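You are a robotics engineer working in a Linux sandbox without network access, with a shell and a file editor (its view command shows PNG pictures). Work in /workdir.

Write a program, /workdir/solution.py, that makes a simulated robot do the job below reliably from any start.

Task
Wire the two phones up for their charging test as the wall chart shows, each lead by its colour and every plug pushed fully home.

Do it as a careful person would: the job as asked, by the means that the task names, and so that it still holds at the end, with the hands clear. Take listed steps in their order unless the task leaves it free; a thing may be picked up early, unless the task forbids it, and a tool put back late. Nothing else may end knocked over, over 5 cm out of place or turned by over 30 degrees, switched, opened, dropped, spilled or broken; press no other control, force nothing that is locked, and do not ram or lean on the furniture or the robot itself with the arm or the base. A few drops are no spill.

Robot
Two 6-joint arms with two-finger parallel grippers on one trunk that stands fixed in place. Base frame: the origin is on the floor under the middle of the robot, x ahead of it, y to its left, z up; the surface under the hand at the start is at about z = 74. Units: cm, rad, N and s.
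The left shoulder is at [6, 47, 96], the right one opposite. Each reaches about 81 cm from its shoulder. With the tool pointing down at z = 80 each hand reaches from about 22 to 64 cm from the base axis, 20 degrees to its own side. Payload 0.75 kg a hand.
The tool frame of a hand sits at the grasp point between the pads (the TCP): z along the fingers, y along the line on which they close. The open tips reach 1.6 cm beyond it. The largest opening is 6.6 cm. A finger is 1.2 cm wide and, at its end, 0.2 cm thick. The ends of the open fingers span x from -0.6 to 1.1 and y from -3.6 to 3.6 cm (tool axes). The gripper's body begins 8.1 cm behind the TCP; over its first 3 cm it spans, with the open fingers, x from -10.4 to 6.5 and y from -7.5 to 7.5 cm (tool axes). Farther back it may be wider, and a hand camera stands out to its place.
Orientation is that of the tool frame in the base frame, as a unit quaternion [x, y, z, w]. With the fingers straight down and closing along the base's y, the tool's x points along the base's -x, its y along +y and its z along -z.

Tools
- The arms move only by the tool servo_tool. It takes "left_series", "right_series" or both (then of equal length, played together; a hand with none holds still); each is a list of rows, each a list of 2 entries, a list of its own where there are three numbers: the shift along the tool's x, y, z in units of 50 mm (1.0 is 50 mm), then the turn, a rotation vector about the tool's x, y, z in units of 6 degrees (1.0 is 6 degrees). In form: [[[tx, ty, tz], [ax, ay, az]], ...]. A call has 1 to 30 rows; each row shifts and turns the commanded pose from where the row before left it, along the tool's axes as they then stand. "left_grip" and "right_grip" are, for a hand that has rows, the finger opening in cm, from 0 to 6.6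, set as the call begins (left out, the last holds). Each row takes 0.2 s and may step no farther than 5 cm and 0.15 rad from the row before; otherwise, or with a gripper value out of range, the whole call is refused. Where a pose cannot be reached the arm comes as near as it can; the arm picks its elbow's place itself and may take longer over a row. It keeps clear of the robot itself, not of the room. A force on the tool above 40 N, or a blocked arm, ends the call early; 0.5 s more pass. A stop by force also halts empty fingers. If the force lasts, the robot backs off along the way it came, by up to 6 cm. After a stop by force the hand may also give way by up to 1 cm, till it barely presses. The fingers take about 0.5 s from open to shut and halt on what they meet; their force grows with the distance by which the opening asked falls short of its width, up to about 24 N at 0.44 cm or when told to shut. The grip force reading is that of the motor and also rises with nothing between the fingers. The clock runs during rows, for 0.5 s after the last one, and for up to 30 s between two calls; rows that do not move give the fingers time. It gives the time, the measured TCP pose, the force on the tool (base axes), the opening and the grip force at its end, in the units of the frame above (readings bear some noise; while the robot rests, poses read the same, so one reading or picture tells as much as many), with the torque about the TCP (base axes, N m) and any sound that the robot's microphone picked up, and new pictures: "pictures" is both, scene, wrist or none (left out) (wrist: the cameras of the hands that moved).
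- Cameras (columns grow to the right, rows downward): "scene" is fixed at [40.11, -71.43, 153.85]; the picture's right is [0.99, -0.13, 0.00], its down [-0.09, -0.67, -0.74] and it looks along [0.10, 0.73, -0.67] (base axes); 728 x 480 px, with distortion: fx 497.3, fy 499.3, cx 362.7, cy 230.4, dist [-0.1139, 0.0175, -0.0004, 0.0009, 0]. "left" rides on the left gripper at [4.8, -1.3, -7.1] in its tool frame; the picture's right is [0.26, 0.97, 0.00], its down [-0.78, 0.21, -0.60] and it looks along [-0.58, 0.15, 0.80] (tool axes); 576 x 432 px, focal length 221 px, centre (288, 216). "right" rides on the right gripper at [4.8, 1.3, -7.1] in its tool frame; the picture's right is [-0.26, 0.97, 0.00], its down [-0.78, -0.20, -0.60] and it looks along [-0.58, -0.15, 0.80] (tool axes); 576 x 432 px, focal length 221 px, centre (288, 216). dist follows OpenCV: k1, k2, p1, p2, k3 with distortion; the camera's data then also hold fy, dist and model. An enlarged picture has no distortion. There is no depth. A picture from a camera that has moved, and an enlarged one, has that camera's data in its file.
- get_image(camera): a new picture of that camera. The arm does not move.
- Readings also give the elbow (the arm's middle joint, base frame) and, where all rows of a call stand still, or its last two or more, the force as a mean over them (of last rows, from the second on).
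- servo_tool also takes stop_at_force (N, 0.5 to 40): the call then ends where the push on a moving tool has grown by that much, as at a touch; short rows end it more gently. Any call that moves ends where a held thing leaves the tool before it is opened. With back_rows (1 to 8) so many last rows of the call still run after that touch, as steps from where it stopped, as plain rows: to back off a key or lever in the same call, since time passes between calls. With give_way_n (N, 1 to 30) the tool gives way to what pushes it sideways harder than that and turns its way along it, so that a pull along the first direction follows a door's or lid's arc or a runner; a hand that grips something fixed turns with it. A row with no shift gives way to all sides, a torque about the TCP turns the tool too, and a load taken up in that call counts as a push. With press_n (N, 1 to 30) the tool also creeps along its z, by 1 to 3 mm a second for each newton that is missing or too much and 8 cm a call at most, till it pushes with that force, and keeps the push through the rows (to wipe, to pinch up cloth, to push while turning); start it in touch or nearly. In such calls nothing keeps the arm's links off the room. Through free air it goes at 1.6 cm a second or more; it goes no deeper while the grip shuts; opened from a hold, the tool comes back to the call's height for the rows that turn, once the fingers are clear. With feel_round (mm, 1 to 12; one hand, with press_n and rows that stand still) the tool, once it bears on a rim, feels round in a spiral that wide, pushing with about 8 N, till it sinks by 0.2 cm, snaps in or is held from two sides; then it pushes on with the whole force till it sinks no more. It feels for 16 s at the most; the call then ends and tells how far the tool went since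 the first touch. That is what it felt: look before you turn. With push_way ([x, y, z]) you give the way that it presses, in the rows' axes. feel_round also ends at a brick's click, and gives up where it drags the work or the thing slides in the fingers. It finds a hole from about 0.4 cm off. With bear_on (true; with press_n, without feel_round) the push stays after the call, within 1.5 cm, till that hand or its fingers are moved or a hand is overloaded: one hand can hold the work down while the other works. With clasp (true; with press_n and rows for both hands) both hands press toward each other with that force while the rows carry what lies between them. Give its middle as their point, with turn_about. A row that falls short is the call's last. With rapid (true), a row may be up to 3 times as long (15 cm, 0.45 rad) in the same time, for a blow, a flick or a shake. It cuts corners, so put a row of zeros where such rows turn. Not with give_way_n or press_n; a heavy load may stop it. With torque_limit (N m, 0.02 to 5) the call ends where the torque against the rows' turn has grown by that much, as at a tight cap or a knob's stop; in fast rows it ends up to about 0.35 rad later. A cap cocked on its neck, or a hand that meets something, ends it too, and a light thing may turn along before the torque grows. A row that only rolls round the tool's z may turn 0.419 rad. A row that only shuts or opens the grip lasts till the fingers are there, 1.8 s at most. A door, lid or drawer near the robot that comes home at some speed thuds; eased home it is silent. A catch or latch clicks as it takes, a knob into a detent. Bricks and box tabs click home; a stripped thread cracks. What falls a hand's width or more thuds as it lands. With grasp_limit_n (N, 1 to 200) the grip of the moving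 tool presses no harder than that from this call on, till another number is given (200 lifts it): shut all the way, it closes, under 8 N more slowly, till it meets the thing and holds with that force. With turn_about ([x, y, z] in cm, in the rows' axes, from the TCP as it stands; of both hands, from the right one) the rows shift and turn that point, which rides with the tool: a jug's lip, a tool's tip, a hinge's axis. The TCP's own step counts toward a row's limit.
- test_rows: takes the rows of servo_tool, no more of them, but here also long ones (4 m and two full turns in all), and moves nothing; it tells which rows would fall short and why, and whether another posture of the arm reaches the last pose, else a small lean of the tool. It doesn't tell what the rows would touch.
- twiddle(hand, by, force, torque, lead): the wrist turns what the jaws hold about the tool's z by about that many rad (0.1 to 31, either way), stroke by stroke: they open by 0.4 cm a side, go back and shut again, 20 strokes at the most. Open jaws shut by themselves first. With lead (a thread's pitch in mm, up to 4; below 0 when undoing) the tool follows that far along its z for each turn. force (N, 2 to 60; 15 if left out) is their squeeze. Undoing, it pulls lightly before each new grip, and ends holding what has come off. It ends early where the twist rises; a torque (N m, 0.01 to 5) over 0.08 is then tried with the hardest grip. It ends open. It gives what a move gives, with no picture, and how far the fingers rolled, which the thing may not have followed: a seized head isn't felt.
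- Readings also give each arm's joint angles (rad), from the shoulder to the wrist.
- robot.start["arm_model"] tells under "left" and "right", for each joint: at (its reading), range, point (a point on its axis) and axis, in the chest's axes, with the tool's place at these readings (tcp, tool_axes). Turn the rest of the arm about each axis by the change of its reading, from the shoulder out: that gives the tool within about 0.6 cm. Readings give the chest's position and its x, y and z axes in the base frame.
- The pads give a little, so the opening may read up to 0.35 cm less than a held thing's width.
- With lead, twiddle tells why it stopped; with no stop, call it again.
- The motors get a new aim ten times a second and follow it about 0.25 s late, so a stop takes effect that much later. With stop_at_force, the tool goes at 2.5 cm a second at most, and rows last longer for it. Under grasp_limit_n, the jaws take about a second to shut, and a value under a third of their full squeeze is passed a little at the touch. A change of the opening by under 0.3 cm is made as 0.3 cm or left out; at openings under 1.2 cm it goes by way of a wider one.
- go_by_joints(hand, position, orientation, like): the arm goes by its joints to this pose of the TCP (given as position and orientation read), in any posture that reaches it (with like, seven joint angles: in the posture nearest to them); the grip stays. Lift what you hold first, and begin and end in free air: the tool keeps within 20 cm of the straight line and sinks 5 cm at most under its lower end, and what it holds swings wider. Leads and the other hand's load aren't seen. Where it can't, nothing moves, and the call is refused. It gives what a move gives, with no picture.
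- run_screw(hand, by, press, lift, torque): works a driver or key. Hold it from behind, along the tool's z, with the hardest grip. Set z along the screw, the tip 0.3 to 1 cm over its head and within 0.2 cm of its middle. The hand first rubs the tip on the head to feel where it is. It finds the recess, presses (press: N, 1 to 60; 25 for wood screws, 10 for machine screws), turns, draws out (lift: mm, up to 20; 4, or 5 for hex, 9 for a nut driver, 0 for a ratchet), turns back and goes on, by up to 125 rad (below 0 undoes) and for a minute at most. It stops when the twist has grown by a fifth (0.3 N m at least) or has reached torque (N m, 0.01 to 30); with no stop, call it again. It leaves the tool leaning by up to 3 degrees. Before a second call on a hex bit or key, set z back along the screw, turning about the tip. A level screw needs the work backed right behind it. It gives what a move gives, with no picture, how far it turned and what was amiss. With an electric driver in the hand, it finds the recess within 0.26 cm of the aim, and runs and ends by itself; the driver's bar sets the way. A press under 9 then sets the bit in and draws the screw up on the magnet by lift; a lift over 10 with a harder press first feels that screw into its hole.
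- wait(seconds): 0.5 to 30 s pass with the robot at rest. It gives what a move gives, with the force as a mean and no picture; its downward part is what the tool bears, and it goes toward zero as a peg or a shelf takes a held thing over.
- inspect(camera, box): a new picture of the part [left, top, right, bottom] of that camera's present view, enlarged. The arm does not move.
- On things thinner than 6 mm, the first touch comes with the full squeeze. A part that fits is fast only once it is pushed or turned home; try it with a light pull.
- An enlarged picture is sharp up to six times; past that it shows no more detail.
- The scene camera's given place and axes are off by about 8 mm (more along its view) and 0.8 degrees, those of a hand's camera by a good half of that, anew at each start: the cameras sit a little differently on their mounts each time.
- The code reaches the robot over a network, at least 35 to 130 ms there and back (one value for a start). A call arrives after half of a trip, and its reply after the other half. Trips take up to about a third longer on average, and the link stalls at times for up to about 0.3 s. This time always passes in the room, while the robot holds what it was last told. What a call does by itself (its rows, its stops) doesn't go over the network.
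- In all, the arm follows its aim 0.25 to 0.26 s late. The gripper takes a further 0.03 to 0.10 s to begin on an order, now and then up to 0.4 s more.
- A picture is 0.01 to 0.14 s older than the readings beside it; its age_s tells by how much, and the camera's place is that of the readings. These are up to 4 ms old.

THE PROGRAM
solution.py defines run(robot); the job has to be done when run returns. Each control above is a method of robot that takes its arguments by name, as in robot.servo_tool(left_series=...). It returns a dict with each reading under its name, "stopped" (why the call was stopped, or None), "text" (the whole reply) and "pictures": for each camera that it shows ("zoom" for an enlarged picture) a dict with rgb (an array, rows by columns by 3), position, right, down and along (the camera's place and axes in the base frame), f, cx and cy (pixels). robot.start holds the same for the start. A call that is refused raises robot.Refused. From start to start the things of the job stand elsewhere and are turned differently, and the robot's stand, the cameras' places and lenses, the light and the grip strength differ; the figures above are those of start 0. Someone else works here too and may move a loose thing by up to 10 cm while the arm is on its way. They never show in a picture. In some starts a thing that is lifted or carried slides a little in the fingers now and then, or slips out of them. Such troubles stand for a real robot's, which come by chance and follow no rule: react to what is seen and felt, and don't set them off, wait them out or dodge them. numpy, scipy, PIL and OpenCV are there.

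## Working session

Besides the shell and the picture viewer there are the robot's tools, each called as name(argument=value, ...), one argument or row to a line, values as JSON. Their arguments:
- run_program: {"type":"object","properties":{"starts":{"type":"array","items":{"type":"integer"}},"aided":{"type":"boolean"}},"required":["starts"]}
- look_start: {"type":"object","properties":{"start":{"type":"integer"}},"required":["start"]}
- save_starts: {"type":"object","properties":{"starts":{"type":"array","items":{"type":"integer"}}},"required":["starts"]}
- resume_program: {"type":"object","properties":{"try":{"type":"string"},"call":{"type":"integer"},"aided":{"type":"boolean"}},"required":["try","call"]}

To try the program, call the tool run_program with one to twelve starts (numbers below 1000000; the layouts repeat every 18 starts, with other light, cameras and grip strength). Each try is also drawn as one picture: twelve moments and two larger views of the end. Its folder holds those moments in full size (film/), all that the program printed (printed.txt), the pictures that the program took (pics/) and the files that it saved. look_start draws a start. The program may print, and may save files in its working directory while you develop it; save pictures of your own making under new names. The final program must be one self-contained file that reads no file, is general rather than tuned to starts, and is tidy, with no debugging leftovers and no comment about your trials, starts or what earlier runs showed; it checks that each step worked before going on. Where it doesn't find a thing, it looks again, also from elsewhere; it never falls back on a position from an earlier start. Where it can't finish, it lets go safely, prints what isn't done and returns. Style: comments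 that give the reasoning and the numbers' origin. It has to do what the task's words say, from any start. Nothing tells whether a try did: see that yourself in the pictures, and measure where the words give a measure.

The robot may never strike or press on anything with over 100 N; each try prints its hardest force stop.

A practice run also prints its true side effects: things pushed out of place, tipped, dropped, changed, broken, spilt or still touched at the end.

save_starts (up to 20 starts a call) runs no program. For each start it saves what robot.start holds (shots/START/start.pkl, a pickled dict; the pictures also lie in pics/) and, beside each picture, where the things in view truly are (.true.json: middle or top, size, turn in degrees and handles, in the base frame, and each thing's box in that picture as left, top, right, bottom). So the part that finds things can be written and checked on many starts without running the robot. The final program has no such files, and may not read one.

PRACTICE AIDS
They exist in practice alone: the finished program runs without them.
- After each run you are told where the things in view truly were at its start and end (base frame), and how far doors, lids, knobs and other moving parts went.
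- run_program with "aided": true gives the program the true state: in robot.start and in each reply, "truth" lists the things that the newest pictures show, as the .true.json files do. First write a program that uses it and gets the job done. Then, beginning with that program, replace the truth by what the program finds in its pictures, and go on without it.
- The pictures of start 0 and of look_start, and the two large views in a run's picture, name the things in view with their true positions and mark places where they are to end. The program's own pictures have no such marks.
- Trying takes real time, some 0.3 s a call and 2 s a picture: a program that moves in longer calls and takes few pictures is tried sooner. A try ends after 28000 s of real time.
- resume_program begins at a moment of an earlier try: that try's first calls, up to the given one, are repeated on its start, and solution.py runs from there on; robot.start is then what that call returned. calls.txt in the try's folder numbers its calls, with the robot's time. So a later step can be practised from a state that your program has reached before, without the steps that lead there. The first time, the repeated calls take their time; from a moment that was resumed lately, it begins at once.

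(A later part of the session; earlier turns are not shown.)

```bash
cd /workdir && cat src/10_geom.py src/40_arm.py
```

```text
import cv2
import numpy as np
from scipy.ndimage import gaussian_filter1d
from scipy.spatial import ConvexHull
from scipy.spatial.transform import Rotation

# ---------------------------------------------------------------------------
# Poses: 4 x 4 matrices, lengths in cm.
# ---------------------------------------------------------------------------


def pose(position=(0, 0, 0), axes=None):
    matrix = np.eye(4)
    matrix[:3, 3] = position
    if axes is not None:
        matrix[:3, :3] = axes
    return matrix


def shift(x=0.0, y=0.0, z=0.0):
    return pose((x, y, z))


def turn(axis, degrees):
    return pose(axes=Rotation.from_euler(axis, degrees, degrees=True).as_matrix())


def inverse(matrix):
    axes = matrix[:3, :3].T
    return pose(-axes @ matrix[:3, 3], axes)


def carry(matrix, points):
    return np.asarray(points, float) @ matrix[:3, :3].T + matrix[:3, 3]


def carry_all(matrices, points):
    """A list of points as each of many poses carries it."""
    return points @ np.swapaxes(matrices[..., :3, :3], -1, -2) + matrices[..., None, :3, 3]


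def twist(matrix):
    """A small pose as six numbers: its shift and its rotation vector."""
    return np.r_[matrix[:3, 3], Rotation.from_matrix(matrix[:3, :3]).as_rotvec()]


def untwist(six):
    return pose(six[:3], Rotation.from_rotvec(six[3:]).as_matrix())


def heading(matrix):
    """Direction of a frame's x axis seen from above, in degrees."""
    return float(np.degrees(np.arctan2(matrix[1, 0], matrix[0, 0])))


def upright(x, y, z, degrees):
    return shift(x, y, z) @ turn("z", degrees)


def hand_axes(pitch):
    """Tool axes with the fingers pointing along +x, `pitch` degrees downward."""
    return turn("y", 90.0 + pitch)


def unit(vectors):
    return vectors / (np.linalg.norm(vectors, axis=-1, keepdims=True) + 1e-12)


def spots(xs, ys, zs):
    """All points with one of these x, one of these y and one of these z."""
    return np.stack(np.meshgrid(xs, ys, zs), -1).reshape(-1, 3).astype(float)


def spread(cm, degrees):
    """Standard deviations of a pose along and about its own axes."""
    return np.r_[np.broadcast_to(cm, 3), np.radians(np.broadcast_to(degrees, 3))]


# ---------------------------------------------------------------------------
# The arms.
# ---------------------------------------------------------------------------

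JOINTS = [0, 1, 3, 4, 5, 6]  # the third of the seven readings belongs to no joint
FULL_OPEN = 6.6
STILL = [[0.0, 0.0, 0.0], [0.0, 0.0, 0.0]]
# N m per rad: force readings against the joints' lag, with the tool held fast.
STIFFNESS = np.array([77.0, 210.0, 160.0, 50.0, 95.0, 12.0])
# Friction leaves a joint 5 to 15 mrad behind its command. A run-up of three
# times that is sure to take up the lag from one side.
RUN_UP = np.array([0.02, 0.045, 0.045, 0.02, 0.025, 0.025])


def camera_pose(picture):
    axes = np.column_stack([picture["right"], picture["down"], picture["along"]])
    return pose(picture["position"], Rotation.from_matrix(axes).as_matrix())


class Chain:
    """An arm's kinematics, from robot.start["arm_model"]."""

    def __init__(self, start, side):
        model = start["arm_model"][side]
        chest = pose(start["chest position"], np.transpose(start["chest axes"]))
        self.at = np.array(model["at"])[JOINTS]
        self.limits = np.array(model["range"])[JOINTS]
        self.points = carry(chest, model["point"])[JOINTS]
        self.axes = unit(np.array(model["axis"])[JOINTS] @ chest[:3, :3].T)
        self.tool = chest @ pose(model["tcp"], Rotation.from_matrix(np.transpose(model["tool_axes"])).as_matrix())

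    def forward(self, angles):
        """The tool's pose, and how it shifts and turns (base axes) with each joint."""
        turns = Rotation.from_rotvec(self.axes * (angles - self.at)[:, None]).as_matrix()
        moved, points, axes = np.eye(4), [], []
        for point, axis, matrix in zip(self.points, self.axes, turns):
            points.append(carry(moved, point))
            axes.append(moved[:3, :3] @ axis)
            moved = moved @ pose(point - matrix @ point, matrix)
        tool = moved @ self.tool
        return tool, np.vstack([np.cross(axes, tool[:3, 3] - np.array(points)).T, np.transpose(axes)])

    def solve(self, target, angles):
        """Joint angles near `angles` that give the target, or None."""
        scale = np.array([1, 1, 1, 20, 20, 20.0])  # a radian counts like the hand's length
        for _ in range(40):
            tool, rates = self.forward(angles)
            miss = difference(tool, target) * scale
            if np.abs(miss).max() < 0.005:
                return angles
            rates = rates * scale[:, None]
            step = np.linalg.solve(rates.T @ rates + 0.02 * np.eye(6), rates.T @ miss)
            angles = angles + step * min(1.0, 0.3 / np.abs(step).max())
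        return None

    def posture(self, target, near):
        """Joint angles for the target with the wrist bent as at the start, or None.

        The same pose can be had with the forearm spun half round and the
        wrist bent the other way. Keeping to one of the two, the wrist never
        has to pass through straight, where the arm cannot follow.
        """
        angles = self.solve(target, near)
        if angles is None:
            return None
        if angles[4] < 0:
            angles = angles * (1, 1, 1, 1, -1, 1) + (0, 0, 0, np.pi, 0, np.pi)
        return self.solve(target, (angles + np.pi) % (2 * np.pi) - np.pi)

    def ease(self, angles):
        """1 for a posture well off the joints' limits, the stretched elbow and the straight wrist; 0 or less at them."""
        if angles is None:
            return 0.0
        room = np.minimum(angles - self.limits[:, 0], self.limits[:, 1] - angles).min()
        return min(1.0, (room - 0.05) / 0.25, (angles[2] - 0.3) / 0.5, (angles[4] - 0.1) / 0.3)

    def glide(self, start, end, step):
        """Poses between two postures: the TCP goes straight, and the wrist's joints turn evenly."""
        first, last = (self.forward(angles)[0][:3, 3] for angles in (start, end))
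        count = int(np.ceil(max(np.linalg.norm(last - first) / step, np.abs(end - start).max() / 0.16)))
        freedom = np.array([1, 1, 1, 0.02, 0.02, 0])
        poses = []
        for share in np.arange(1, count) / max(count, 1):
            angles = start + share * (end - start)
            for _ in range(3):
                tool, rates = self.forward(angles)
                rates = rates[:3] * freedom
                miss = first + share * (last - first) - tool[:3, 3]
                angles = angles + freedom * (rates.T @ np.linalg.solve(rates @ rates.T + np.eye(3), miss))
            poses.append(self.forward(angles)[0])
        return poses


def difference(start, end):
    """Shift and turn from one pose to another, in base axes."""
    return np.r_[end[:3, 3] - start[:3, 3], Rotation.from_matrix(end[:3, :3] @ start[:3, :3].T).as_rotvec()]


def displaced(start, six):
    return pose(start[:3, 3] + six[:3], Rotation.from_rotvec(six[3:]).as_matrix() @ start[:3, :3])


def route(start, targets, step):
    """Poses on the straight ways from target to target, at most `step` cm and 0.14 rad apart."""
    poses = [start]
    for target in targets:
        last, way = poses[-1], difference(poses[-1], target)
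        count = int(np.ceil(max(np.linalg.norm(way[:3]) / step, np.linalg.norm(way[3:]) / 0.14, 1)))
        poses += [displaced(last, way * (k + 1) / count) for k in range(count)]
    return poses[1:]


class Setback(Exception):
    """A step did not work; the text says which."""


class Arm:
    """One arm with its camera. `aim` is the commanded pose, `tool` the measured one."""

    def __init__(self, robot, side):
        self.robot, self.side = robot, side
        self.chain = Chain(robot.start, side)
        self.read(robot.start)
        self.aim = self.tool
        self.told_mount = inverse(self.tool) @ camera_pose(robot.start["pictures"][side])
        self.mount = self.told_mount
        self.twin = None  # the other arm
        self.sounds = []

    def read(self, reply):
        side = self.side
        self.tool = pose(reply[side + "_position"], Rotation.from_quat(reply[side + "_orientation"]).as_matrix())
        self.angles = np.array(reply[side + "_joint angles"])[JOINTS]
        self.load = np.r_[reply.get(side + "_mean force", reply[side + "_wrist_force"]), reply[side + "_torque"]]
        self.opening = reply[side + "_grip_width"]

    def play(self, poses, grip=None, rest=0):
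        """Command these poses, and then `rest` rows that stand still. True if it ran to its end."""
        rows, last = [], self.aim
        for target in route(last, poses, 4.5):
            step = twist(inverse(last) @ target)
            rows.append([(step[:3] / 5.0).tolist(), (np.degrees(step[3:]) / 6.0).tolist()])
            last = target
        rows += [STILL] * rest
        options = {} if grip is None else {self.side + "_grip": float(grip)}
        for first in range(0, len(rows), 30):
            try:
                reply = self.robot.servo_tool(**{self.side + "_series": rows[first:first + 30]}, **options)
            except self.robot.Refused as refusal:
                raise Setback(f"a move was refused ({refusal})") from refusal
            self.read(reply)
            self.twin.read(reply)
            self.sounds += [text for text in reply["text"].splitlines() if text.startswith("heard")]
            if reply["stopped"] or "out of reach" in reply["text"]:
                # A stop makes both arms forget their aims.
                self.aim, self.twin.aim = self.tool, self.twin.tool
                return False
        self.aim = last
        # In free air the tool stays within 1.5 cm of its aim. If not, the reckoning of the aim has slipped.
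        if np.linalg.norm(self.load[:3]) < 7:
            pulling = self.sprung(self.tool, -self.load)
            if np.linalg.norm(difference(pulling, self.aim)[:3]) > 2.0:
                note(self, "RESYNC", difference(pulling, self.aim)[:3])  #dev
                self.aim = pulling
        return True

    def move(self, *targets, step=1.5, **options):
        """Short straight moves, `step` cm a row."""
        return self.play(route(self.aim, targets, step), **options)

    def travel(self, *targets, step=3.5, **options):
        """Long moves through free air, in which the hand may turn a lot."""
        poses, angles = [], self.chain.solve(self.aim, self.angles)
        for target in targets:
            goal = self.chain.posture(target, self.angles if angles is None else angles)
            if angles is None or goal is None:
                poses += route((poses or [self.aim])[-1], [target], step)
            else:
                poses += self.chain.glide(angles, goal, step) + [target]
            angles = goal
        return self.play(poses, **options)

    def joints_for(self, target):
        angles = self.chain.solve(target, self.angles)
        if angles is None:
            raise Setback("the place is out of reach")
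        return angles

    def arrive(self, aim, way, distance):
        """Come to `aim` along the direction `way`, from `distance` cm before it.

        Each joint comes briskly and always from the same side. Its lag is then
        the same each time, to a millimetre at the tool, and so an error that
        was seen after one arrival can be taken off the next aim. Joints that
        the way itself hardly turns get a run-up, which is over by halfway.
        """
        angles = self.joints_for(aim)
        travel = np.linalg.solve(self.chain.forward(angles)[1], np.r_[way * distance, 0, 0, 0])
        extra = np.sign(travel) * np.maximum(RUN_UP - 0.6 * np.abs(travel), 0)
        poses = [self.chain.forward(angles - travel * left - extra * run_up)[0]
                 for left, run_up in ((1, 1), (1, 1), (0.8, 0.5), (0.6, 0.1), (0.4, 0), (0.2, 0))]
        return self.move(*poses, aim, step=2.5, rest=3)

    def sprung(self, aim, wrench):
        """The aim at which the soft joints press with `wrench` (N, N m) more than at `aim`.

        A plain step ahead would press mostly along the arm, not along the step.
        """
        angles = self.chain.solve(aim, self.angles)
        if angles is None:
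            raise Setback("the place is out of reach")
        torques = self.chain.forward(self.angles)[1].T @ (wrench * (0.01, 0.01, 0.01, 1, 1, 1))
        return self.chain.forward(angles + torques / STIFFNESS)[0]

    def wrench(self, point, force):
        """A force at a point, as force and torque about the TCP."""
        return np.r_[force, np.cross(point - self.tool[:3, 3], force) / 100.0]

    def relax(self):
        """Stop pressing, so that the hand does not spring when it comes free."""
        for _ in range(3):
            self.move(self.sprung(self.aim, self.load), rest=2)
            if np.linalg.norm(self.load[:3]) < 4:
                break

    def view_of(self, picture):
        return View(picture, camera_pose(picture) @ inverse(self.told_mount), self.mount, self.opening)

    def look(self):
        return self.view_of(self.robot.get_image(camera=self.side)["pictures"][self.side])

    def look_at(self, points, margin=0.0):
        """An enlarged picture that holds these points, and `margin` cm round them."""
        whole = self.robot.start["pictures"][self.side]
        view = View(whole, self.tool, self.mount, self.opening)
        points = np.reshape(points, (-1, 3))
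        pixels = view.pixels(points)
        border = margin * view.f / np.linalg.norm(points - view.eye, axis=1).min()
        zoom = np.clip(np.min(view.size / (np.ptp(pixels, axis=0) + 2 * border + 1)), 1.0, 6.0)
        if zoom < 1.1:
            return self.look()
        half = np.ceil(view.size[0] / zoom / 8) * np.array([4, 3])
        middle = np.round(np.clip((pixels.min(0) + pixels.max(0)) / 2, half, view.size - half))
        box = [int(value) for value in np.r_[middle - half, middle + half]]
        return self.view_of(self.robot.inspect(camera=self.side, box=box)["pictures"]["zoom"])

    def calibrate(self, picture):
        """Find where the camera truly sits, from the fingers in its picture."""
        view = View(picture, np.eye(4), self.told_mount, self.opening)
        outline = finger_outline(self.opening)
        # The mount is off by some millimetres: try shifts of up to 1.3 cm, then fit.
        steps = np.arange(-1.3, 1.31, 0.1)
        shifts = np.stack(np.meshgrid(steps, steps, steps[::2]), -1).reshape(-1, 1, 3)
        pixels, normals = normals_in(view, outline.points + shifts, outline.tangents)
        level = np.log(cv2.GaussianBlur(view.rgb.mean(2), (0, 0), 1.5) + 10)
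        contrast = sample(level, pixels + 2.5 * normals) - sample(level, pixels - 2.5 * normals)
        best = pose(shifts[np.clip(contrast, -0.5, 0.5).sum(1).argmax(), 0])
        fit = fit_outline([view], lambda *_: outline, best, spread(0.5, 0.35), 0.25)
        self.mount = inverse(fit.pose) @ self.told_mount
        return fit.share() > 0.6
```

```bash
cd /workdir && cat src/20_view.py src/35_finding.py
```

```text
# ---------------------------------------------------------------------------
# Pictures, and fitting a known shape to their edges.
# ---------------------------------------------------------------------------

# Weights on (r, g, b) whose sum is higher inside an outline than outside it.
DARKER = (-0.33, -0.34, -0.33)
BRIGHTER = (0.33, 0.34, 0.33)
LESS_GREEN = (0.0, -1.0, 0.0)
MORE_RED = (1.0, 0.0, 0.0)
REDDER = (0.8, -0.8, 0.0)
BLUER = (-0.7, -0.2, 0.9)
MORE_BLUE = (0.0, 0.0, 1.0)


class View:
    """A picture from a hand camera, with the poses of camera and tool."""

    def __init__(self, picture, tool, mount, opening):
        self.rgb = np.asarray(picture["rgb"], np.float32)
        self.f = picture["f"]
        # The given centre counts from the picture's corner, arrays from a pixel's middle.
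        self.centre = np.array([picture["cx"], picture["cy"]]) - 0.5
        self.size = np.array(self.rgb.shape[1::-1])
        self.tool = tool
        self.camera = tool @ mount
        self.eye = self.camera[:3, 3]
        self.opening = opening

    def pixels(self, points):
        local = (np.asarray(points, float) - self.eye) @ self.camera[:3, :3]
        return self.centre + self.f * local[..., :2] / np.maximum(local[..., 2:], 0.1)

    def rays(self, pixels):
        flat = (np.asarray(pixels, float) - self.centre) / self.f
        return np.concatenate([flat, np.ones_like(flat[..., :1])], -1) @ self.camera[:3, :3].T

    def inside(self, pixels, margin=3):
        return np.all((pixels > margin) & (pixels < self.size - 1 - margin), axis=-1)

    def behind(self, points, solid, where, margin=0.0):
        """Which points does a convex solid (its face planes, posed at `where`) hide?"""
        back = inverse(where)
        start = solid[:, :3] @ carry(back, self.eye) + solid[:, 3] - margin
        slope = carry(back, points) @ solid[:, :3].T + solid[:, 3] - margin - start
        with np.errstate(divide="ignore", invalid="ignore"):
            crossing = -start / slope
        enter = np.where(slope < 0, crossing, 0.0).max(-1)
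        leave = np.where(slope > 0, crossing, 1.0).min(-1)
        return enter < np.minimum(leave, 1.0)

    def behind_fingers(self, points, margin=0.08):
        hidden = np.zeros(len(points), bool)
        for side in (-1, 1):
            where = self.tool @ shift(y=side * self.opening / 2)
            for solid in FINGER_SOLIDS[side]:
                hidden |= self.behind(points, solid, where, margin)
        return hidden

    def over_fingers(self, points, margin=0.08):
        """Which points show in the picture where a finger is, before it or behind it?"""
        return self.behind_fingers(self.eye + 40.0 * unit(points - self.eye), margin)


class Outline:
    """Points on a thing's edges, in its own frame.

    Each has the edge's direction (the inside lies to its left, as the camera
    sees it), colour weights that tell inside from outside, and a part name.
    """

    def __init__(self, points, tangents, weights, part):
        self.points = np.asarray(points, float).reshape(-1, 3)
        self.tangents = np.broadcast_to(tangents, self.points.shape)
        self.weights = np.broadcast_to(weights, self.points.shape)
        self.parts = np.broadcast_to(part, len(self.points))

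    def __add__(self, other):
        return Outline(*(np.concatenate([a, b]) for a, b in zip(self.columns(), other.columns())))

    def __getitem__(self, chosen):
        return Outline(*(column[chosen] for column in self.columns()))

    def columns(self):
        return self.points, self.tangents, self.weights, self.parts


def line(start, end, count, weights, part, span=(0.06, 0.94)):
    start, end = np.array(start, float), np.array(end, float)
    along = np.linspace(*span, count)[:, None]
    return Outline(start + along * (end - start), unit(end - start), weights, part)


def rectangle(y, z, width, height, counts, weights, part):
    """A rectangle about (y, z) on a front, which is the plane x = 0 seen from -x."""
    corners = [(0, y + a * width / 2, z + b * height / 2) for a, b in ((1, -1), (-1, -1), (-1, 1), (1, 1))]
    sides = [line(corners[k], corners[(k + 1) % 4], counts[k % 2], weights, part, (0.12, 0.88))
             for k in range(4)]
    return sum(sides[1:], sides[0])


def circle(y, z, radius, count, weights, part):
    angle = np.arange(count) * 2 * np.pi / count
    zero = np.zeros(count)
    return Outline(np.c_[zero, y - radius * np.cos(angle), z + radius * np.sin(angle)],
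                   np.c_[zero, np.sin(angle), np.cos(angle)], weights, part)


def normals_in(view, points, tangents):
    """Pixels of edge points, and the direction in the picture that leads outside."""
    pixels = view.pixels(points)
    along = unit(view.pixels(points + 0.01 * tangents) - pixels)
    return pixels, np.stack([-along[..., 1], along[..., 0]], -1)


def sample(image, pixels):
    """Values of an image at a 2-D array of pixel places."""
    return cv2.remap(image, np.asarray(pixels, np.float32), None, cv2.INTER_LINEAR,
                     borderMode=cv2.BORDER_REPLICATE)


def find_edges(view, pixels, normals, weights, reach):
    """Along each normal, the offset of the likeliest edge, and whether there is one."""
    offsets = np.arange(-reach - 3, reach + 3.01, 0.5)
    across = pixels[:, None] + offsets[None, :, None] * normals[:, None]
    sideways = normals[:, None, ::-1] * (1, -1)
    profile = sum(sample(view.rgb, across + k * sideways) for k in (-1.5, -0.5, 0.5, 1.5)) / 4
    slope = gaussian_filter1d(np.einsum("nsk,nk->ns", profile, weights), 2.2, axis=1, order=1, mode="nearest")
    # Scaled so that a sharp step gives its height as a share of the local brightness.
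    level = gaussian_filter1d(profile.max(2), 5, axis=1, mode="nearest").mean(1, keepdims=True)
    step = -6.5 * slope / (level + 15)
    peak = np.zeros(step.shape, bool)
    peak[:, 4:-4] = (step[:, 4:-4] >= step[:, 3:-5]) & (step[:, 4:-4] > step[:, 5:-3])
    peak &= step > 0.09
    merit = np.where(peak, np.sqrt(np.abs(step)) * np.exp(-0.5 * (offsets / reach) ** 2), 0)
    best = np.clip(merit.argmax(1), 1, len(offsets) - 2)
    before, top, after = (step[np.arange(len(best)), best + k] for k in (-1, 0, 1))
    fraction = np.clip(0.5 * (before - after) / (before - 2 * top + after - 1e-9), -1, 1)
    return offsets[best] + 0.5 * fraction, merit.max(1) > 0


class Fit:
    """A fitted pose, its standard deviations, and which edge points agree with it."""

    def __init__(self, where, deviation, parts, agree):
        self.pose, self.deviation, self.parts, self.agree = where, deviation, parts, agree

    def chosen(self, parts):
        return np.isin(self.parts, parts) if parts else np.ones(len(self.parts), bool)

    def count(self, *parts):
        return int(self.agree[self.chosen(parts)].sum())

    def share(self, *parts):
        return self.count(*parts) / max(1, self.chosen(parts).sum())


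def slide_outline(view, outline_of, guess, reach, step, depths=(0,), turns=(0,)):
    """The pose near `guess` whose outline best meets the picture's edges, by trying all.

    It is shifted across the line of sight by up to `reach` in steps of `step`,
    along it by each of `depths` (all cm), and turned about its z by `turns` (degrees).
    """
    outline = outline_of(view, guess)
    outline = outline[view.inside(view.pixels(carry(guess, outline.points)), -60)]
    if len(outline.points) < 5:
        return guess
    outline = outline[::1 + len(outline.points) // 100]
    sight = carry(guess, outline.points).mean(0) - view.eye
    right = unit(np.cross(sight, (0.01, 0, 1)))
    steps = np.arange(-round(reach / step), round(reach / step) + 1) * step
    shifts = spots(steps, steps, depths) @ np.array([right, np.cross(unit(sight), right), unit(sight)])
    width = max(1.5, step * view.f / np.linalg.norm(sight))
    image = cv2.GaussianBlur(view.rgb, (0, 0), width / 2)
    best, found = -np.inf, guess
    for degrees in turns:
        where = guess @ turn("z", degrees)
        points = carry(where, outline.points)
        normals = normals_in(view, points, outline.tangents @ where[:3, :3].T)[1]
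        pixels = view.pixels(points + shifts[:, None])
        inner, outer = sample(image, pixels - width * normals), sample(image, pixels + width * normals)
        contrast = np.sum((inner - outer) * outline.weights, 2) / (np.maximum(inner, outer).max(2) + 15)
        score = np.sum(np.clip(contrast, -0.25, 0.25) * view.inside(pixels), axis=1)
        if score.max() > best:
            best, found = score.max(), pose(shifts[score.argmax()]) @ where
    return found


def fit_outline(views, outline_of, guess, deviation, reach, start=None):
    """Move a thing from `guess` till its outline lies on the pictures' edges.

    outline_of(view, pose) gives the edge points that can be seen. `deviation`
    says how well the guess is trusted; `reach` (cm) is how far from the
    outline edges are sought at first. It then shrinks to about two pixels.
    """
    where = guess if start is None else start
    for stage in (1.0, 0.6, 0.35, 0.2, 0.1, 0.0):
        matches, parts = [], []
        for view in views:
            outline = outline_of(view, where)
            points = carry(where, outline.points)
            pixels, normals = normals_in(view, points, outline.tangents @ where[:3, :3].T)
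            shown = view.inside(pixels)
            if not shown.any():
                continue
            outline, pixels, normals = outline[shown], pixels[shown], normals[shown]
            distance = np.median(np.linalg.norm(points[shown] - view.eye, axis=1))
            span = max(2.5, stage * reach * view.f / distance)
            offsets, found = find_edges(view, pixels, normals, outline.weights, span)
            matches.append((view, outline.points, pixels + offsets[:, None] * normals, normals, found, span))
            parts.append(outline.parts)
        if not matches:
            return Fit(guess, deviation, np.array([], str), np.array([], bool))
        for _ in range(4):
            information = np.diag(deviation ** -2.0)
            pull = -information @ twist(inverse(guess) @ where)
            agree = []
            for view, points, targets, normals, found, span in matches:
                misses = np.sum((targets - view.pixels(carry(where, points))) * normals, 1)
                rates = miss_rates(view, where, points, normals)
                # Cauchy weights drop stray edges. Neighbouring points err alike,
                # so each counts as if it were good to a pixel or so only.
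                scale = max(0.6, span / 4)
                trust = found / (1 + (misses / scale) ** 2) / (2 * scale) ** 2
                information = information + (rates.T * trust) @ rates
                pull = pull + rates.T @ (trust * misses)
                agree.append(found & (np.abs(misses) < 1.2))
            where = where @ untwist(np.linalg.solve(information, pull))
    return Fit(where, np.sqrt(np.diag(np.linalg.inv(information))), np.concatenate(parts), np.concatenate(agree))


def miss_rates(view, where, points, normals):
    """How fast each point moves along its normal (px) as the thing shifts and turns."""
    local = inverse(view.camera) @ where
    seen = carry(local, points)
    depth = np.maximum(seen[:, 2:], 0.1)
    gradient = np.c_[normals, -np.sum(normals * seen[:, :2], 1, keepdims=True) / depth] * view.f / depth
    gradient = gradient @ local[:3, :3]
    return np.c_[gradient, np.cross(points, gradient)]



# ---------------------------------------------------------------------------
# Finding things roughly, by their colours.
# ---------------------------------------------------------------------------


def ramp(values, zero, one):
    return np.clip((values - zero) / (one - zero), 0, 1).astype(np.float32)


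def colour_maps(view):
    """How surely each pixel has each colour, from 0 to 1.

    Colours are taken relative to the green mat, which cancels the camera's
    cast and exposure. In logs of r / g and b / g, greys lie 0.25 and 0.15
    above the mat; white is 0.5 lighter than it and black 0.6 darker.
    """
    logs = np.log(cv2.GaussianBlur(view.rgb, (0, 0), 0.6) + 4.0)
    redness, blueness, light = logs[..., 0] - logs[..., 1], logs[..., 2] - logs[..., 1], logs[..., 1]
    mat = (redness < -0.03) & (blueness < 0.0) & (redness + blueness < -0.25) & (light > np.log(40))
    if mat.sum() > 200:
        redness, blueness, light = (plane - np.median(plane[mat]) for plane in (redness, blueness, light))
        # Sunlight falls on parts of the mat, so lightness is taken against the mat close by.
        light = light - cv2.blur(light * mat, (41, 41)) / (cv2.blur(mat.astype(np.float32), (41, 41)) + 0.2)
    red = ramp(redness, 0.55, 0.9) * ramp(blueness, -0.5, -0.2)
    blue = ramp(blueness - 0.5 * redness, 0.25, 0.6) * ramp(light, -1.3, -0.9)
    yellow = ramp(blueness, -0.3, -0.6) * ramp(redness, 0.15, 0.3)
    plain = (1 - red) * (1 - blue) * (1 - yellow)
    grey = plain * ramp(redness + blueness, 0.12, 0.26)
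    return {"red": red, "blue": blue, "yellow": yellow, "mat": plain - grey,
            "white": grey * ramp(light, -0.2, 0.05), "black": grey * ramp(light, -0.1, -0.35)}


def open_view(view):
    """1 where the picture is not taken up by the fingers, else 0."""
    columns, rows = np.meshgrid(*(np.arange(1.5, size, 4) for size in view.size))
    points = view.eye + 40.0 * unit(view.rays(np.c_[columns.ravel(), rows.ravel()]))
    free = ~view.behind_fingers(points, 0.1).reshape(rows.shape)
    return cv2.resize(free.astype(np.float32), tuple(int(size) for size in view.size))


# Places on and before each device, with the colour that shows there.
DEVICE_COLOURS = {
    "meter": [("yellow", spots(0, np.linspace(-9, 9, 8), (1.3, 2.5))),
              ("yellow", spots((0.5, 6, 12), (-9, 0, 9), 9.6)),
              ("black", spots(0, (-7, -4.3, -1.5, 1.5, 4.3, 7), 7.34)),
              ("mat", spots((-2.5, -1), np.linspace(-11, 11, 8), 0))],
    "supply": [("white", spots(0, (-5.2, 0, 5.2), (1.4, 2.6, 4.5, 7.3))),
               ("black", spots(0, (-4.2, -1.4, 1.4, 4.2), (9.8, 12.3))),
               ("red", spots(0, (-3.5, -2.5), (3.7, 4.3))),
               ("mat", spots((-2.5, -1), np.linspace(-7, 7, 6), 0))],
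    "holder": [("white", spots(0, (2.5, 3.5, 4.5, 6.5, 7.5, 8.5), (3.8, 4.4))),
               ("blue", spots(0, (-2.5, -3.5, -4.5, -6.5, -7.5, -8.5), (3.8, 4.4))),
               ("black", spots((2.5, 5), (-7.5, -5.5, -3.5, 3.5, 5.5, 7.5), 4.7)),
               ("mat", spots((-2.5, -1), np.linspace(-10, 10, 6), 0))],
}


def rough_device(view, name):
    """The device's likeliest place on the bench, trying all to a centimetre and 5 degrees."""
    colours, free = colour_maps(view), open_view(view)
    places = spots(np.arange(36, 72.0), np.arange(-52, 52.0), TABLE)[:, None]
    best, found = -1.0, None
    for degrees in range(-40, 41, 5):
        score = 0.0
        for colour, points in DEVICE_COLOURS[name]:
            pixels = view.pixels(places + carry(turn("z", degrees), points))
            # A hidden spot speaks neither for nor against.
            seen = sample(free, pixels) * view.inside(pixels, 0)
            score = score + np.mean(seen * sample(colours[colour], pixels) + 0.25 * (1 - seen), axis=1)
        if score.max() > best:
            best, found = score.max(), upright(*places[score.argmax(), 0], degrees)
    return found


def plug_stencil(degrees, cell):
    """Weights that answer to a plug seen from above: body and cord, and nothing round its nose."""
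    steps = np.arange(-24, 25) * cell
    x, y = np.meshgrid(steps, steps, indexing="ij")
    along, across, _ = np.moveaxis(carry(turn("z", -degrees), np.dstack([x, y, 0 * x])), -1, 0)
    across = np.abs(across)
    parts = ((0.75, (np.abs(along) < 1.15) & (across < 0.52)),
             (0.25, (along < -1.5) & (along > -3.2) & (across < 0.2)),
             (-0.35, (along > 2.0) & (along < 3.4) & (across < 0.9)),
             (-0.35, (np.abs(along) < 1.5) & (across > 1.4) & (across < 1.9)),
             (-0.3, (along < -2.2) & (along > -3.2) & (across > 0.7) & (across < 1.3)))
    return sum(weight * part / part.sum() for weight, part in parts).astype(np.float32)


class Plan:
    """A whole picture's colours, redrawn as a plan of the bench."""

    CELL = 0.15

    def __init__(self, view):
        self.view = view
        self.points = np.stack(np.meshgrid(np.arange(16, 68, self.CELL), np.arange(-58, 58, self.CELL),
                                           [TABLE + 0.5], indexing="ij"), -1)[:, :, 0]
        pixels = view.pixels(self.points)
        seen = sample(open_view(view), pixels) * view.inside(pixels, 0)
        self.colours = {name: (sample(plane, pixels) * seen).astype(np.float32)
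                        for name, plane in colour_maps(view).items()}

    def plugs(self, colour, solids):
        """Poses (of the body's middle) where a loose plug of that colour may lie, likeliest first.

        `solids` are (face planes, pose) of known things: what shows there is no loose plug.
        """
        headings = np.arange(-180, 180, 10)
        answers = np.array([cv2.filter2D(self.colours[colour], -1, plug_stencil(degrees, self.CELL))
                            for degrees in headings])
        score = answers.max(0) * ramp(cv2.blur(self.colours["mat"], (35, 35)), 0.15, 0.45)
        peaks = (score >= cv2.dilate(score, np.ones((13, 13)))) & (score > (0.5 if colour == "black" else 0.62))
        found = []
        for i, j in sorted(np.argwhere(peaks), key=lambda peak: -score[tuple(peak)]):
            if not any(self.view.behind(self.points[i, j][None], solid, where)[0] for solid, where in solids):
                found.append(upright(*self.points[i, j], headings[answers[:, i, j].argmax()]))
        return found

    def room(self, points):
        """For each point, how far (cm) the mat is seen to be bare all round it."""
        bare = (cv2.blur(self.colours["mat"], (3, 3)) > 0.6).astype(np.uint8)
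        cells = (points[None, :, 1::-1] - self.points[0, 0, 1::-1]) / self.CELL
        return sample(cv2.distanceTransform(bare, cv2.DIST_L2, 5), cells)[0] * self.CELL
```

```bash
cd /workdir && cat src/30_shapes.py; ls runs | tail -5; wc runs/026_start0/notes.txt; cat tools/dv.py tools/tt.py tools/tx.py tools/off.py
```

```text
# ---------------------------------------------------------------------------
# The shapes of the fingers, plugs and devices. The sizes were measured by
# fitting these same shapes to enlarged pictures from several sides.
# ---------------------------------------------------------------------------

TABLE = 74.0

# A finger in tool axes, y counted outward from the pad. Its end is an edge
# along x; from there it widens and leans outward up to a round knuckle.
FINGER_NEAR, FINGER_FAR = (0.78, 0.0, 1.6), (-0.19, -0.01, 1.59)
FINGER_OUTER, FINGER_BACK, FINGER_SIDE = (0.78, 0.23, 1.6), (-2.66, 0.69, -5.21), (1.82, 2.43, -3.51)
FINGER_BLADE = [FINGER_NEAR, FINGER_FAR, FINGER_OUTER, (-0.19, 0.23, 1.59), FINGER_BACK, FINGER_SIDE,
                (1.9, 0.52, -3.7), (-2.66, 2.6, -5.21)]
FINGER_KNUCKLE = [(x, y, z) for y in (0.62, 2.6) for x, z in
                  ((1.9, -3.7), (2.75, -4.3), (3.0, -5.2), (2.4, -6.2), (2.4, -8.0), (-2.7, -8.0), (-2.7, -5.3))]
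FINGER_SOLIDS = {side: [ConvexHull(np.multiply(corners, (1, side, 1))).equations
                        for corners in (FINGER_BLADE, FINGER_KNUCKLE)] for side in (-1, 1)}


def finger_outline(opening):
    """The straight edges of both fingers near their ends, in tool axes."""
    pieces = []
    for side in (-1, 1):
        for start, end, count, span in ((FINGER_OUTER, FINGER_SIDE, 14, (0.04, 0.6)),
                                        (FINGER_FAR, FINGER_NEAR, 6, (0.2, 0.8)),
                                        (FINGER_BACK, FINGER_FAR, 18, (0.35, 0.96))):
            start, end = (np.multiply(np.add(p, (0, opening / 2, 0)), (1, side, 1)) for p in (start, end))
            piece = line(start, end, count, DARKER, "finger", span)
            piece.tangents = piece.tangents * -side
            pieces.append(piece)
    return sum(pieces[1:], pieces[0])


def rounded_section(x, width, height, radius):
    angles = (np.repeat(np.arange(4), 4) + np.tile(np.linspace(0, 1, 4), 4)) * np.pi / 2
    corners = np.repeat([(1, 1), (-1, 1), (-1, -1), (1, -1)], 4, axis=0)
    middle = corners * (width / 2 - radius, height / 2 - radius)
    return np.c_[np.full(16, x), middle + radius * np.c_[np.cos(angles), np.sin(angles)]]


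class PlugShape:
    """A plug: a rounded body, a metal tip before it and a sleeve on the cord behind.

    Its frame lies in the middle of the shoulder, which meets the device when
    the plug is home; x points to the tip and y along the body's width.
    """

    SLEEVE = 0.9
    BEVEL = 0.04

    def __init__(self, name, length, width, height, radius, tip, tip_width, tip_height):
        self.name, self.length, self.width, self.height, self.tip = name, length, width, height, tip
        self.round = tip_width == tip_height
        edge = self.BEVEL
        body = [rounded_section(x, width - 2 * less, height - 2 * less, radius - less)
                for x, less in ((0, edge), (-edge, 0), (edge - length, 0), (-length, edge))]
        metal = [rounded_section(x, tip_width - less, tip_height - less,
                                 0.499 * (tip_width - less) if self.round else 0.01)
                 for x, less in ((0, 0), (tip - 0.2, 0), (tip, 0.45 * tip_height))]
        sleeve = [rounded_section(x, size, size, 0.499 * size)
                  for x, size in ((-length, 0.73), (-length - self.SLEEVE, 0.53))]
        self.corners = {"body": np.vstack(body), "tip": np.vstack(metal), "sleeve": np.vstack(sleeve)}
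        self.solids = {part: ConvexHull(corners).equations for part, corners in self.corners.items()}
        self.box = spots((-length - self.SLEEVE, tip), (-width / 2, width / 2), (-height / 2, height / 2))

    def outline(self, view, where, weights):
        """The silhouette of body and sleeve. The metal mirrors its surroundings and is left out."""
        pieces = []
        for part in ("body", "sleeve"):
            corners = self.corners[part]
            pixels = view.pixels(carry(where, corners))
            ring = cv2.convexHull(pixels.astype(np.float32), returnPoints=False)[::-1, 0]
            if len(ring) < 3:
                continue
            # Points evenly spaced round the silhouette, as the picture shows it.
            ring = np.r_[ring, ring[0]]
            run = np.r_[0, np.cumsum(np.linalg.norm(np.diff(pixels[ring], axis=0), axis=1) + 1e-6)]
            places = np.linspace(0, run[-1], 90 if part == "body" else 36, endpoint=False)
            index = np.searchsorted(run, places, side="right") - 1
            start, end = corners[ring[index]], corners[ring[index + 1]]
            points = start + ((places - run[index]) / np.diff(run)[index])[:, None] * (end - start)
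            far = view.eye + 200.0 * unit(carry(where, points) - view.eye)
            other = self.solids["sleeve" if part == "body" else "body"]
            keep = ~view.behind(far, other, where, 0.03) & ~view.behind(far, self.cord(), where)
            keep &= ~view.behind(carry(where, points), self.solids["tip"], where, -0.02)
            names = np.where(points[:, 0] > -0.1, "shoulder", part)
            pieces.append(Outline(points, unit(end - start), weights, names)[keep])
        return sum(pieces, Outline([], (1, 0, 0), weights, "body"))

    def cord(self):
        """Face planes of the first centimetre of cord, 0.4 cm thick, behind the sleeve."""
        back = self.length + self.SLEEVE
        return np.array([(1, 0, 0, back), (-1, 0, 0, -back - 1.0), (0, 1, 0, -0.21), (0, -1, 0, -0.21),
                         (0, 0, 1, -0.21), (0, 0, -1, -0.21)], float)


BANANA = PlugShape("banana", 2.8, 1.1, 1.1, 0.23, 1.6, 0.4, 0.4)
WIDE = PlugShape("wide USB", 2.7, 1.7, 0.96, 0.21, 0.9, 1.2, 0.45)
SMALL = PlugShape("small USB", 2.4, 1.3, 0.81, 0.18, 0.65, 0.84, 0.27)

PLUG_WEIGHTS = {"black": LESS_GREEN, "red": REDDER, "blue": BLUER, "white": MORE_BLUE}

# A device's frame lies on the table under the middle of its front, with x
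# pointing into the device and z up. Sockets are given as (y, z) on the front.
SOCKETS = {
    "supply": {"MINUS": (3.0, 4.0), "PLUS": (-3.0, 4.0)},
    "meter": {"MINUS": (7.6, 4.0), "PLUS": (3.04, 4.0), "OUT A": (-2.85, 4.0), "OUT B": (-7.6, 4.0)},
    "holder": {"white phone": (5.5, 4.0), "blue phone": (-5.5, 4.0)},
}


# Depth, half width and height of each device.
DEVICE_SIZES = {"supply": (19.6, 6.3, 15.0), "meter": (14.0, 10.0, 9.6), "holder": (15.2, 11.0, 4.7)}


def box_solid(low, high):
    return np.c_[np.vstack([np.eye(3), -np.eye(3)]), np.r_[np.negative(high), low]]


DEVICE_BOXES = {name: [box_solid((0, -half, 0), (depth, half, height))]
                for name, (depth, half, height) in DEVICE_SIZES.items()}
# The supply's two knobs stand out above its sockets, and must not be touched.
DEVICE_BOXES["supply"] += [box_solid((-1.3, y - 0.9, 6.4), (0, y + 0.9, 8.2)) for y in (-3, 3)]


def banana_socket(y, z, name):
    return circle(y, z, 0.75, 24, LESS_GREEN, name) + circle(y, z, 0.24, 8, DARKER, name)


def meter_outline():
    outline = line((0.1, 10, 0.55), (0.1, -10, 0.55), 30, MORE_RED, "case")
    for name, (y, z) in SOCKETS["meter"].items():
        outline += (rectangle(y, z, 1.33, 0.57, (8, 4), DARKER, name) if name.startswith("OUT")
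                    else banana_socket(y, z, name))
    for y in (4.3, -4.3):
        outline += rectangle(y, 7.34, 7.6, 1.82, (12, 4), DARKER, "display")
    return outline


def supply_outline():
    corners = [(0, 6.1, 14.8), (0, 6.1, 0.6), (0, -6.1, 0.6), (0, -6.1, 14.8)]
    outline = rectangle(0, 9.8, 10.0, 2.0, (12, 4), DARKER, "display")
    outline += rectangle(0, 12.32, 10.0, 2.2, (12, 4), DARKER, "display")
    for start, end in zip(corners, corners[1:]):
        outline += line(start, end, 20, BRIGHTER, "case")
    for name, (y, z) in SOCKETS["supply"].items():
        outline += banana_socket(y, z, name)
    return outline


def holder_outline():
    # The base is taken at the shine on its top edge: its foot is lost in its shadow.
    outline = line((0.63, 10.9, 1.32), (0.63, -10.9, 1.32), 30, BRIGHTER, "case")
    outline += line((3.4, 10.9, 1.37), (0.7, 10.9, 1.37), 6, LESS_GREEN, "case")
    outline += line((0.7, -10.9, 1.37), (3.4, -10.9, 1.37), 6, LESS_GREEN, "case")
    for (name, (y, z)), weights in zip(SOCKETS["holder"].items(), (BRIGHTER, BLUER)):
        outline += rectangle(y, z, 0.96, 0.36, (8, 4), DARKER, name)
        outline += line((0, y + 2.6, 3.41), (0, y - 2.6, 3.41), 14, weights, "case")
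        screen = [(0.43, y + 3.34, 4.71), (0.43, y - 3.34, 4.71), (14.75, y - 3.34, 4.71), (14.75, y + 3.34, 4.71)]
        for k, count in enumerate((14, 14, 8, 14)):
            outline += line(screen[k], screen[(k + 1) % 4], count, np.negative(weights), "display", (0.1, 0.9))
    return outline


DEVICE_OUTLINES = {"meter": meter_outline(), "supply": supply_outline(), "holder": holder_outline()}


022_start0
023_start0
024_start0
025_start0
026_start0
  344  4569 22314 runs/026_start0/notes.txt
import sys,glob; sys.path.insert(0,'/workdir/tools'); from mont import mont
d=glob.glob(f'/workdir/runs/{int(sys.argv[1]):03d}_*')[0]; fs=[]
for a in sys.argv[4:]:
    lo,hi=(map(int,a.split('-')) if '-' in a else (int(a),int(a)))
    fs+=[f for f in sorted(glob.glob(d+'/dbg/*.jpg')) if lo<=int(f[-8:-4])<=hi]
mont(fs,'/workdir/view/a.png',int(sys.argv[2]),float(sys.argv[3]),[f[-8:-4] for f in fs])
import sys,glob; sys.path.insert(0,'/workdir/tools'); from lg import load
L=load(glob.glob(f'/workdir/runs/{int(sys.argv[1]):03d}_*')[0]); keys=sys.argv[2].split(','); want=[int(a) for a in sys.argv[3:]]
for n,name,kw,d in L:
    if n in want:
        T=d.get('truth') or []
        if isinstance(T,dict): T=T.get('things',sum(([v] if isinstance(v,dict) else v for v in T.values()),[]))
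        print(n,[(t['name'][:12],t['centre'],t.get('yaw'),t.get('tilt')) for t in T if any(k in t['name'] for k in keys) and 'lead' not in t['name']])
import sys; sys.path.insert(0,'/workdir/tools'); from lg import load
import glob; L=load(glob.glob(f'/workdir/runs/{int(sys.argv[1]):03d}_*')[0]); want=[int(a) for a in sys.argv[2:]]
for r in (L.values() if isinstance(L,dict) else L):
    n,name,kw,d=r if len(r)==4 else (None,)*4
    t=[l for l in d.get('text','').split('\n') if l and not l.startswith(('left_','right_','chest','clock','left joints','right joints')) and 'times; it has' not in l]
    if n in want: print(n,name,{k:(v if 'series' not in k else len(v)) for k,v in kw.items()},t)
    elif not want and any('heard' in l for l in t): print(n,[l for l in t if 'heard' in l])
"""offline: exec the solution + dev helpers"""
import sys,glob; sys.path.insert(0,'/workdir/tools')
exec(''.join(open(f).read() for f in sorted(glob.glob('/workdir/src/[0-9]*.py'))+['/workdir/tools/dev.py']))
from lg import load,getpic; from mont import mont
class FakeRobot:
    def __init__(s,start): s.start=start
```

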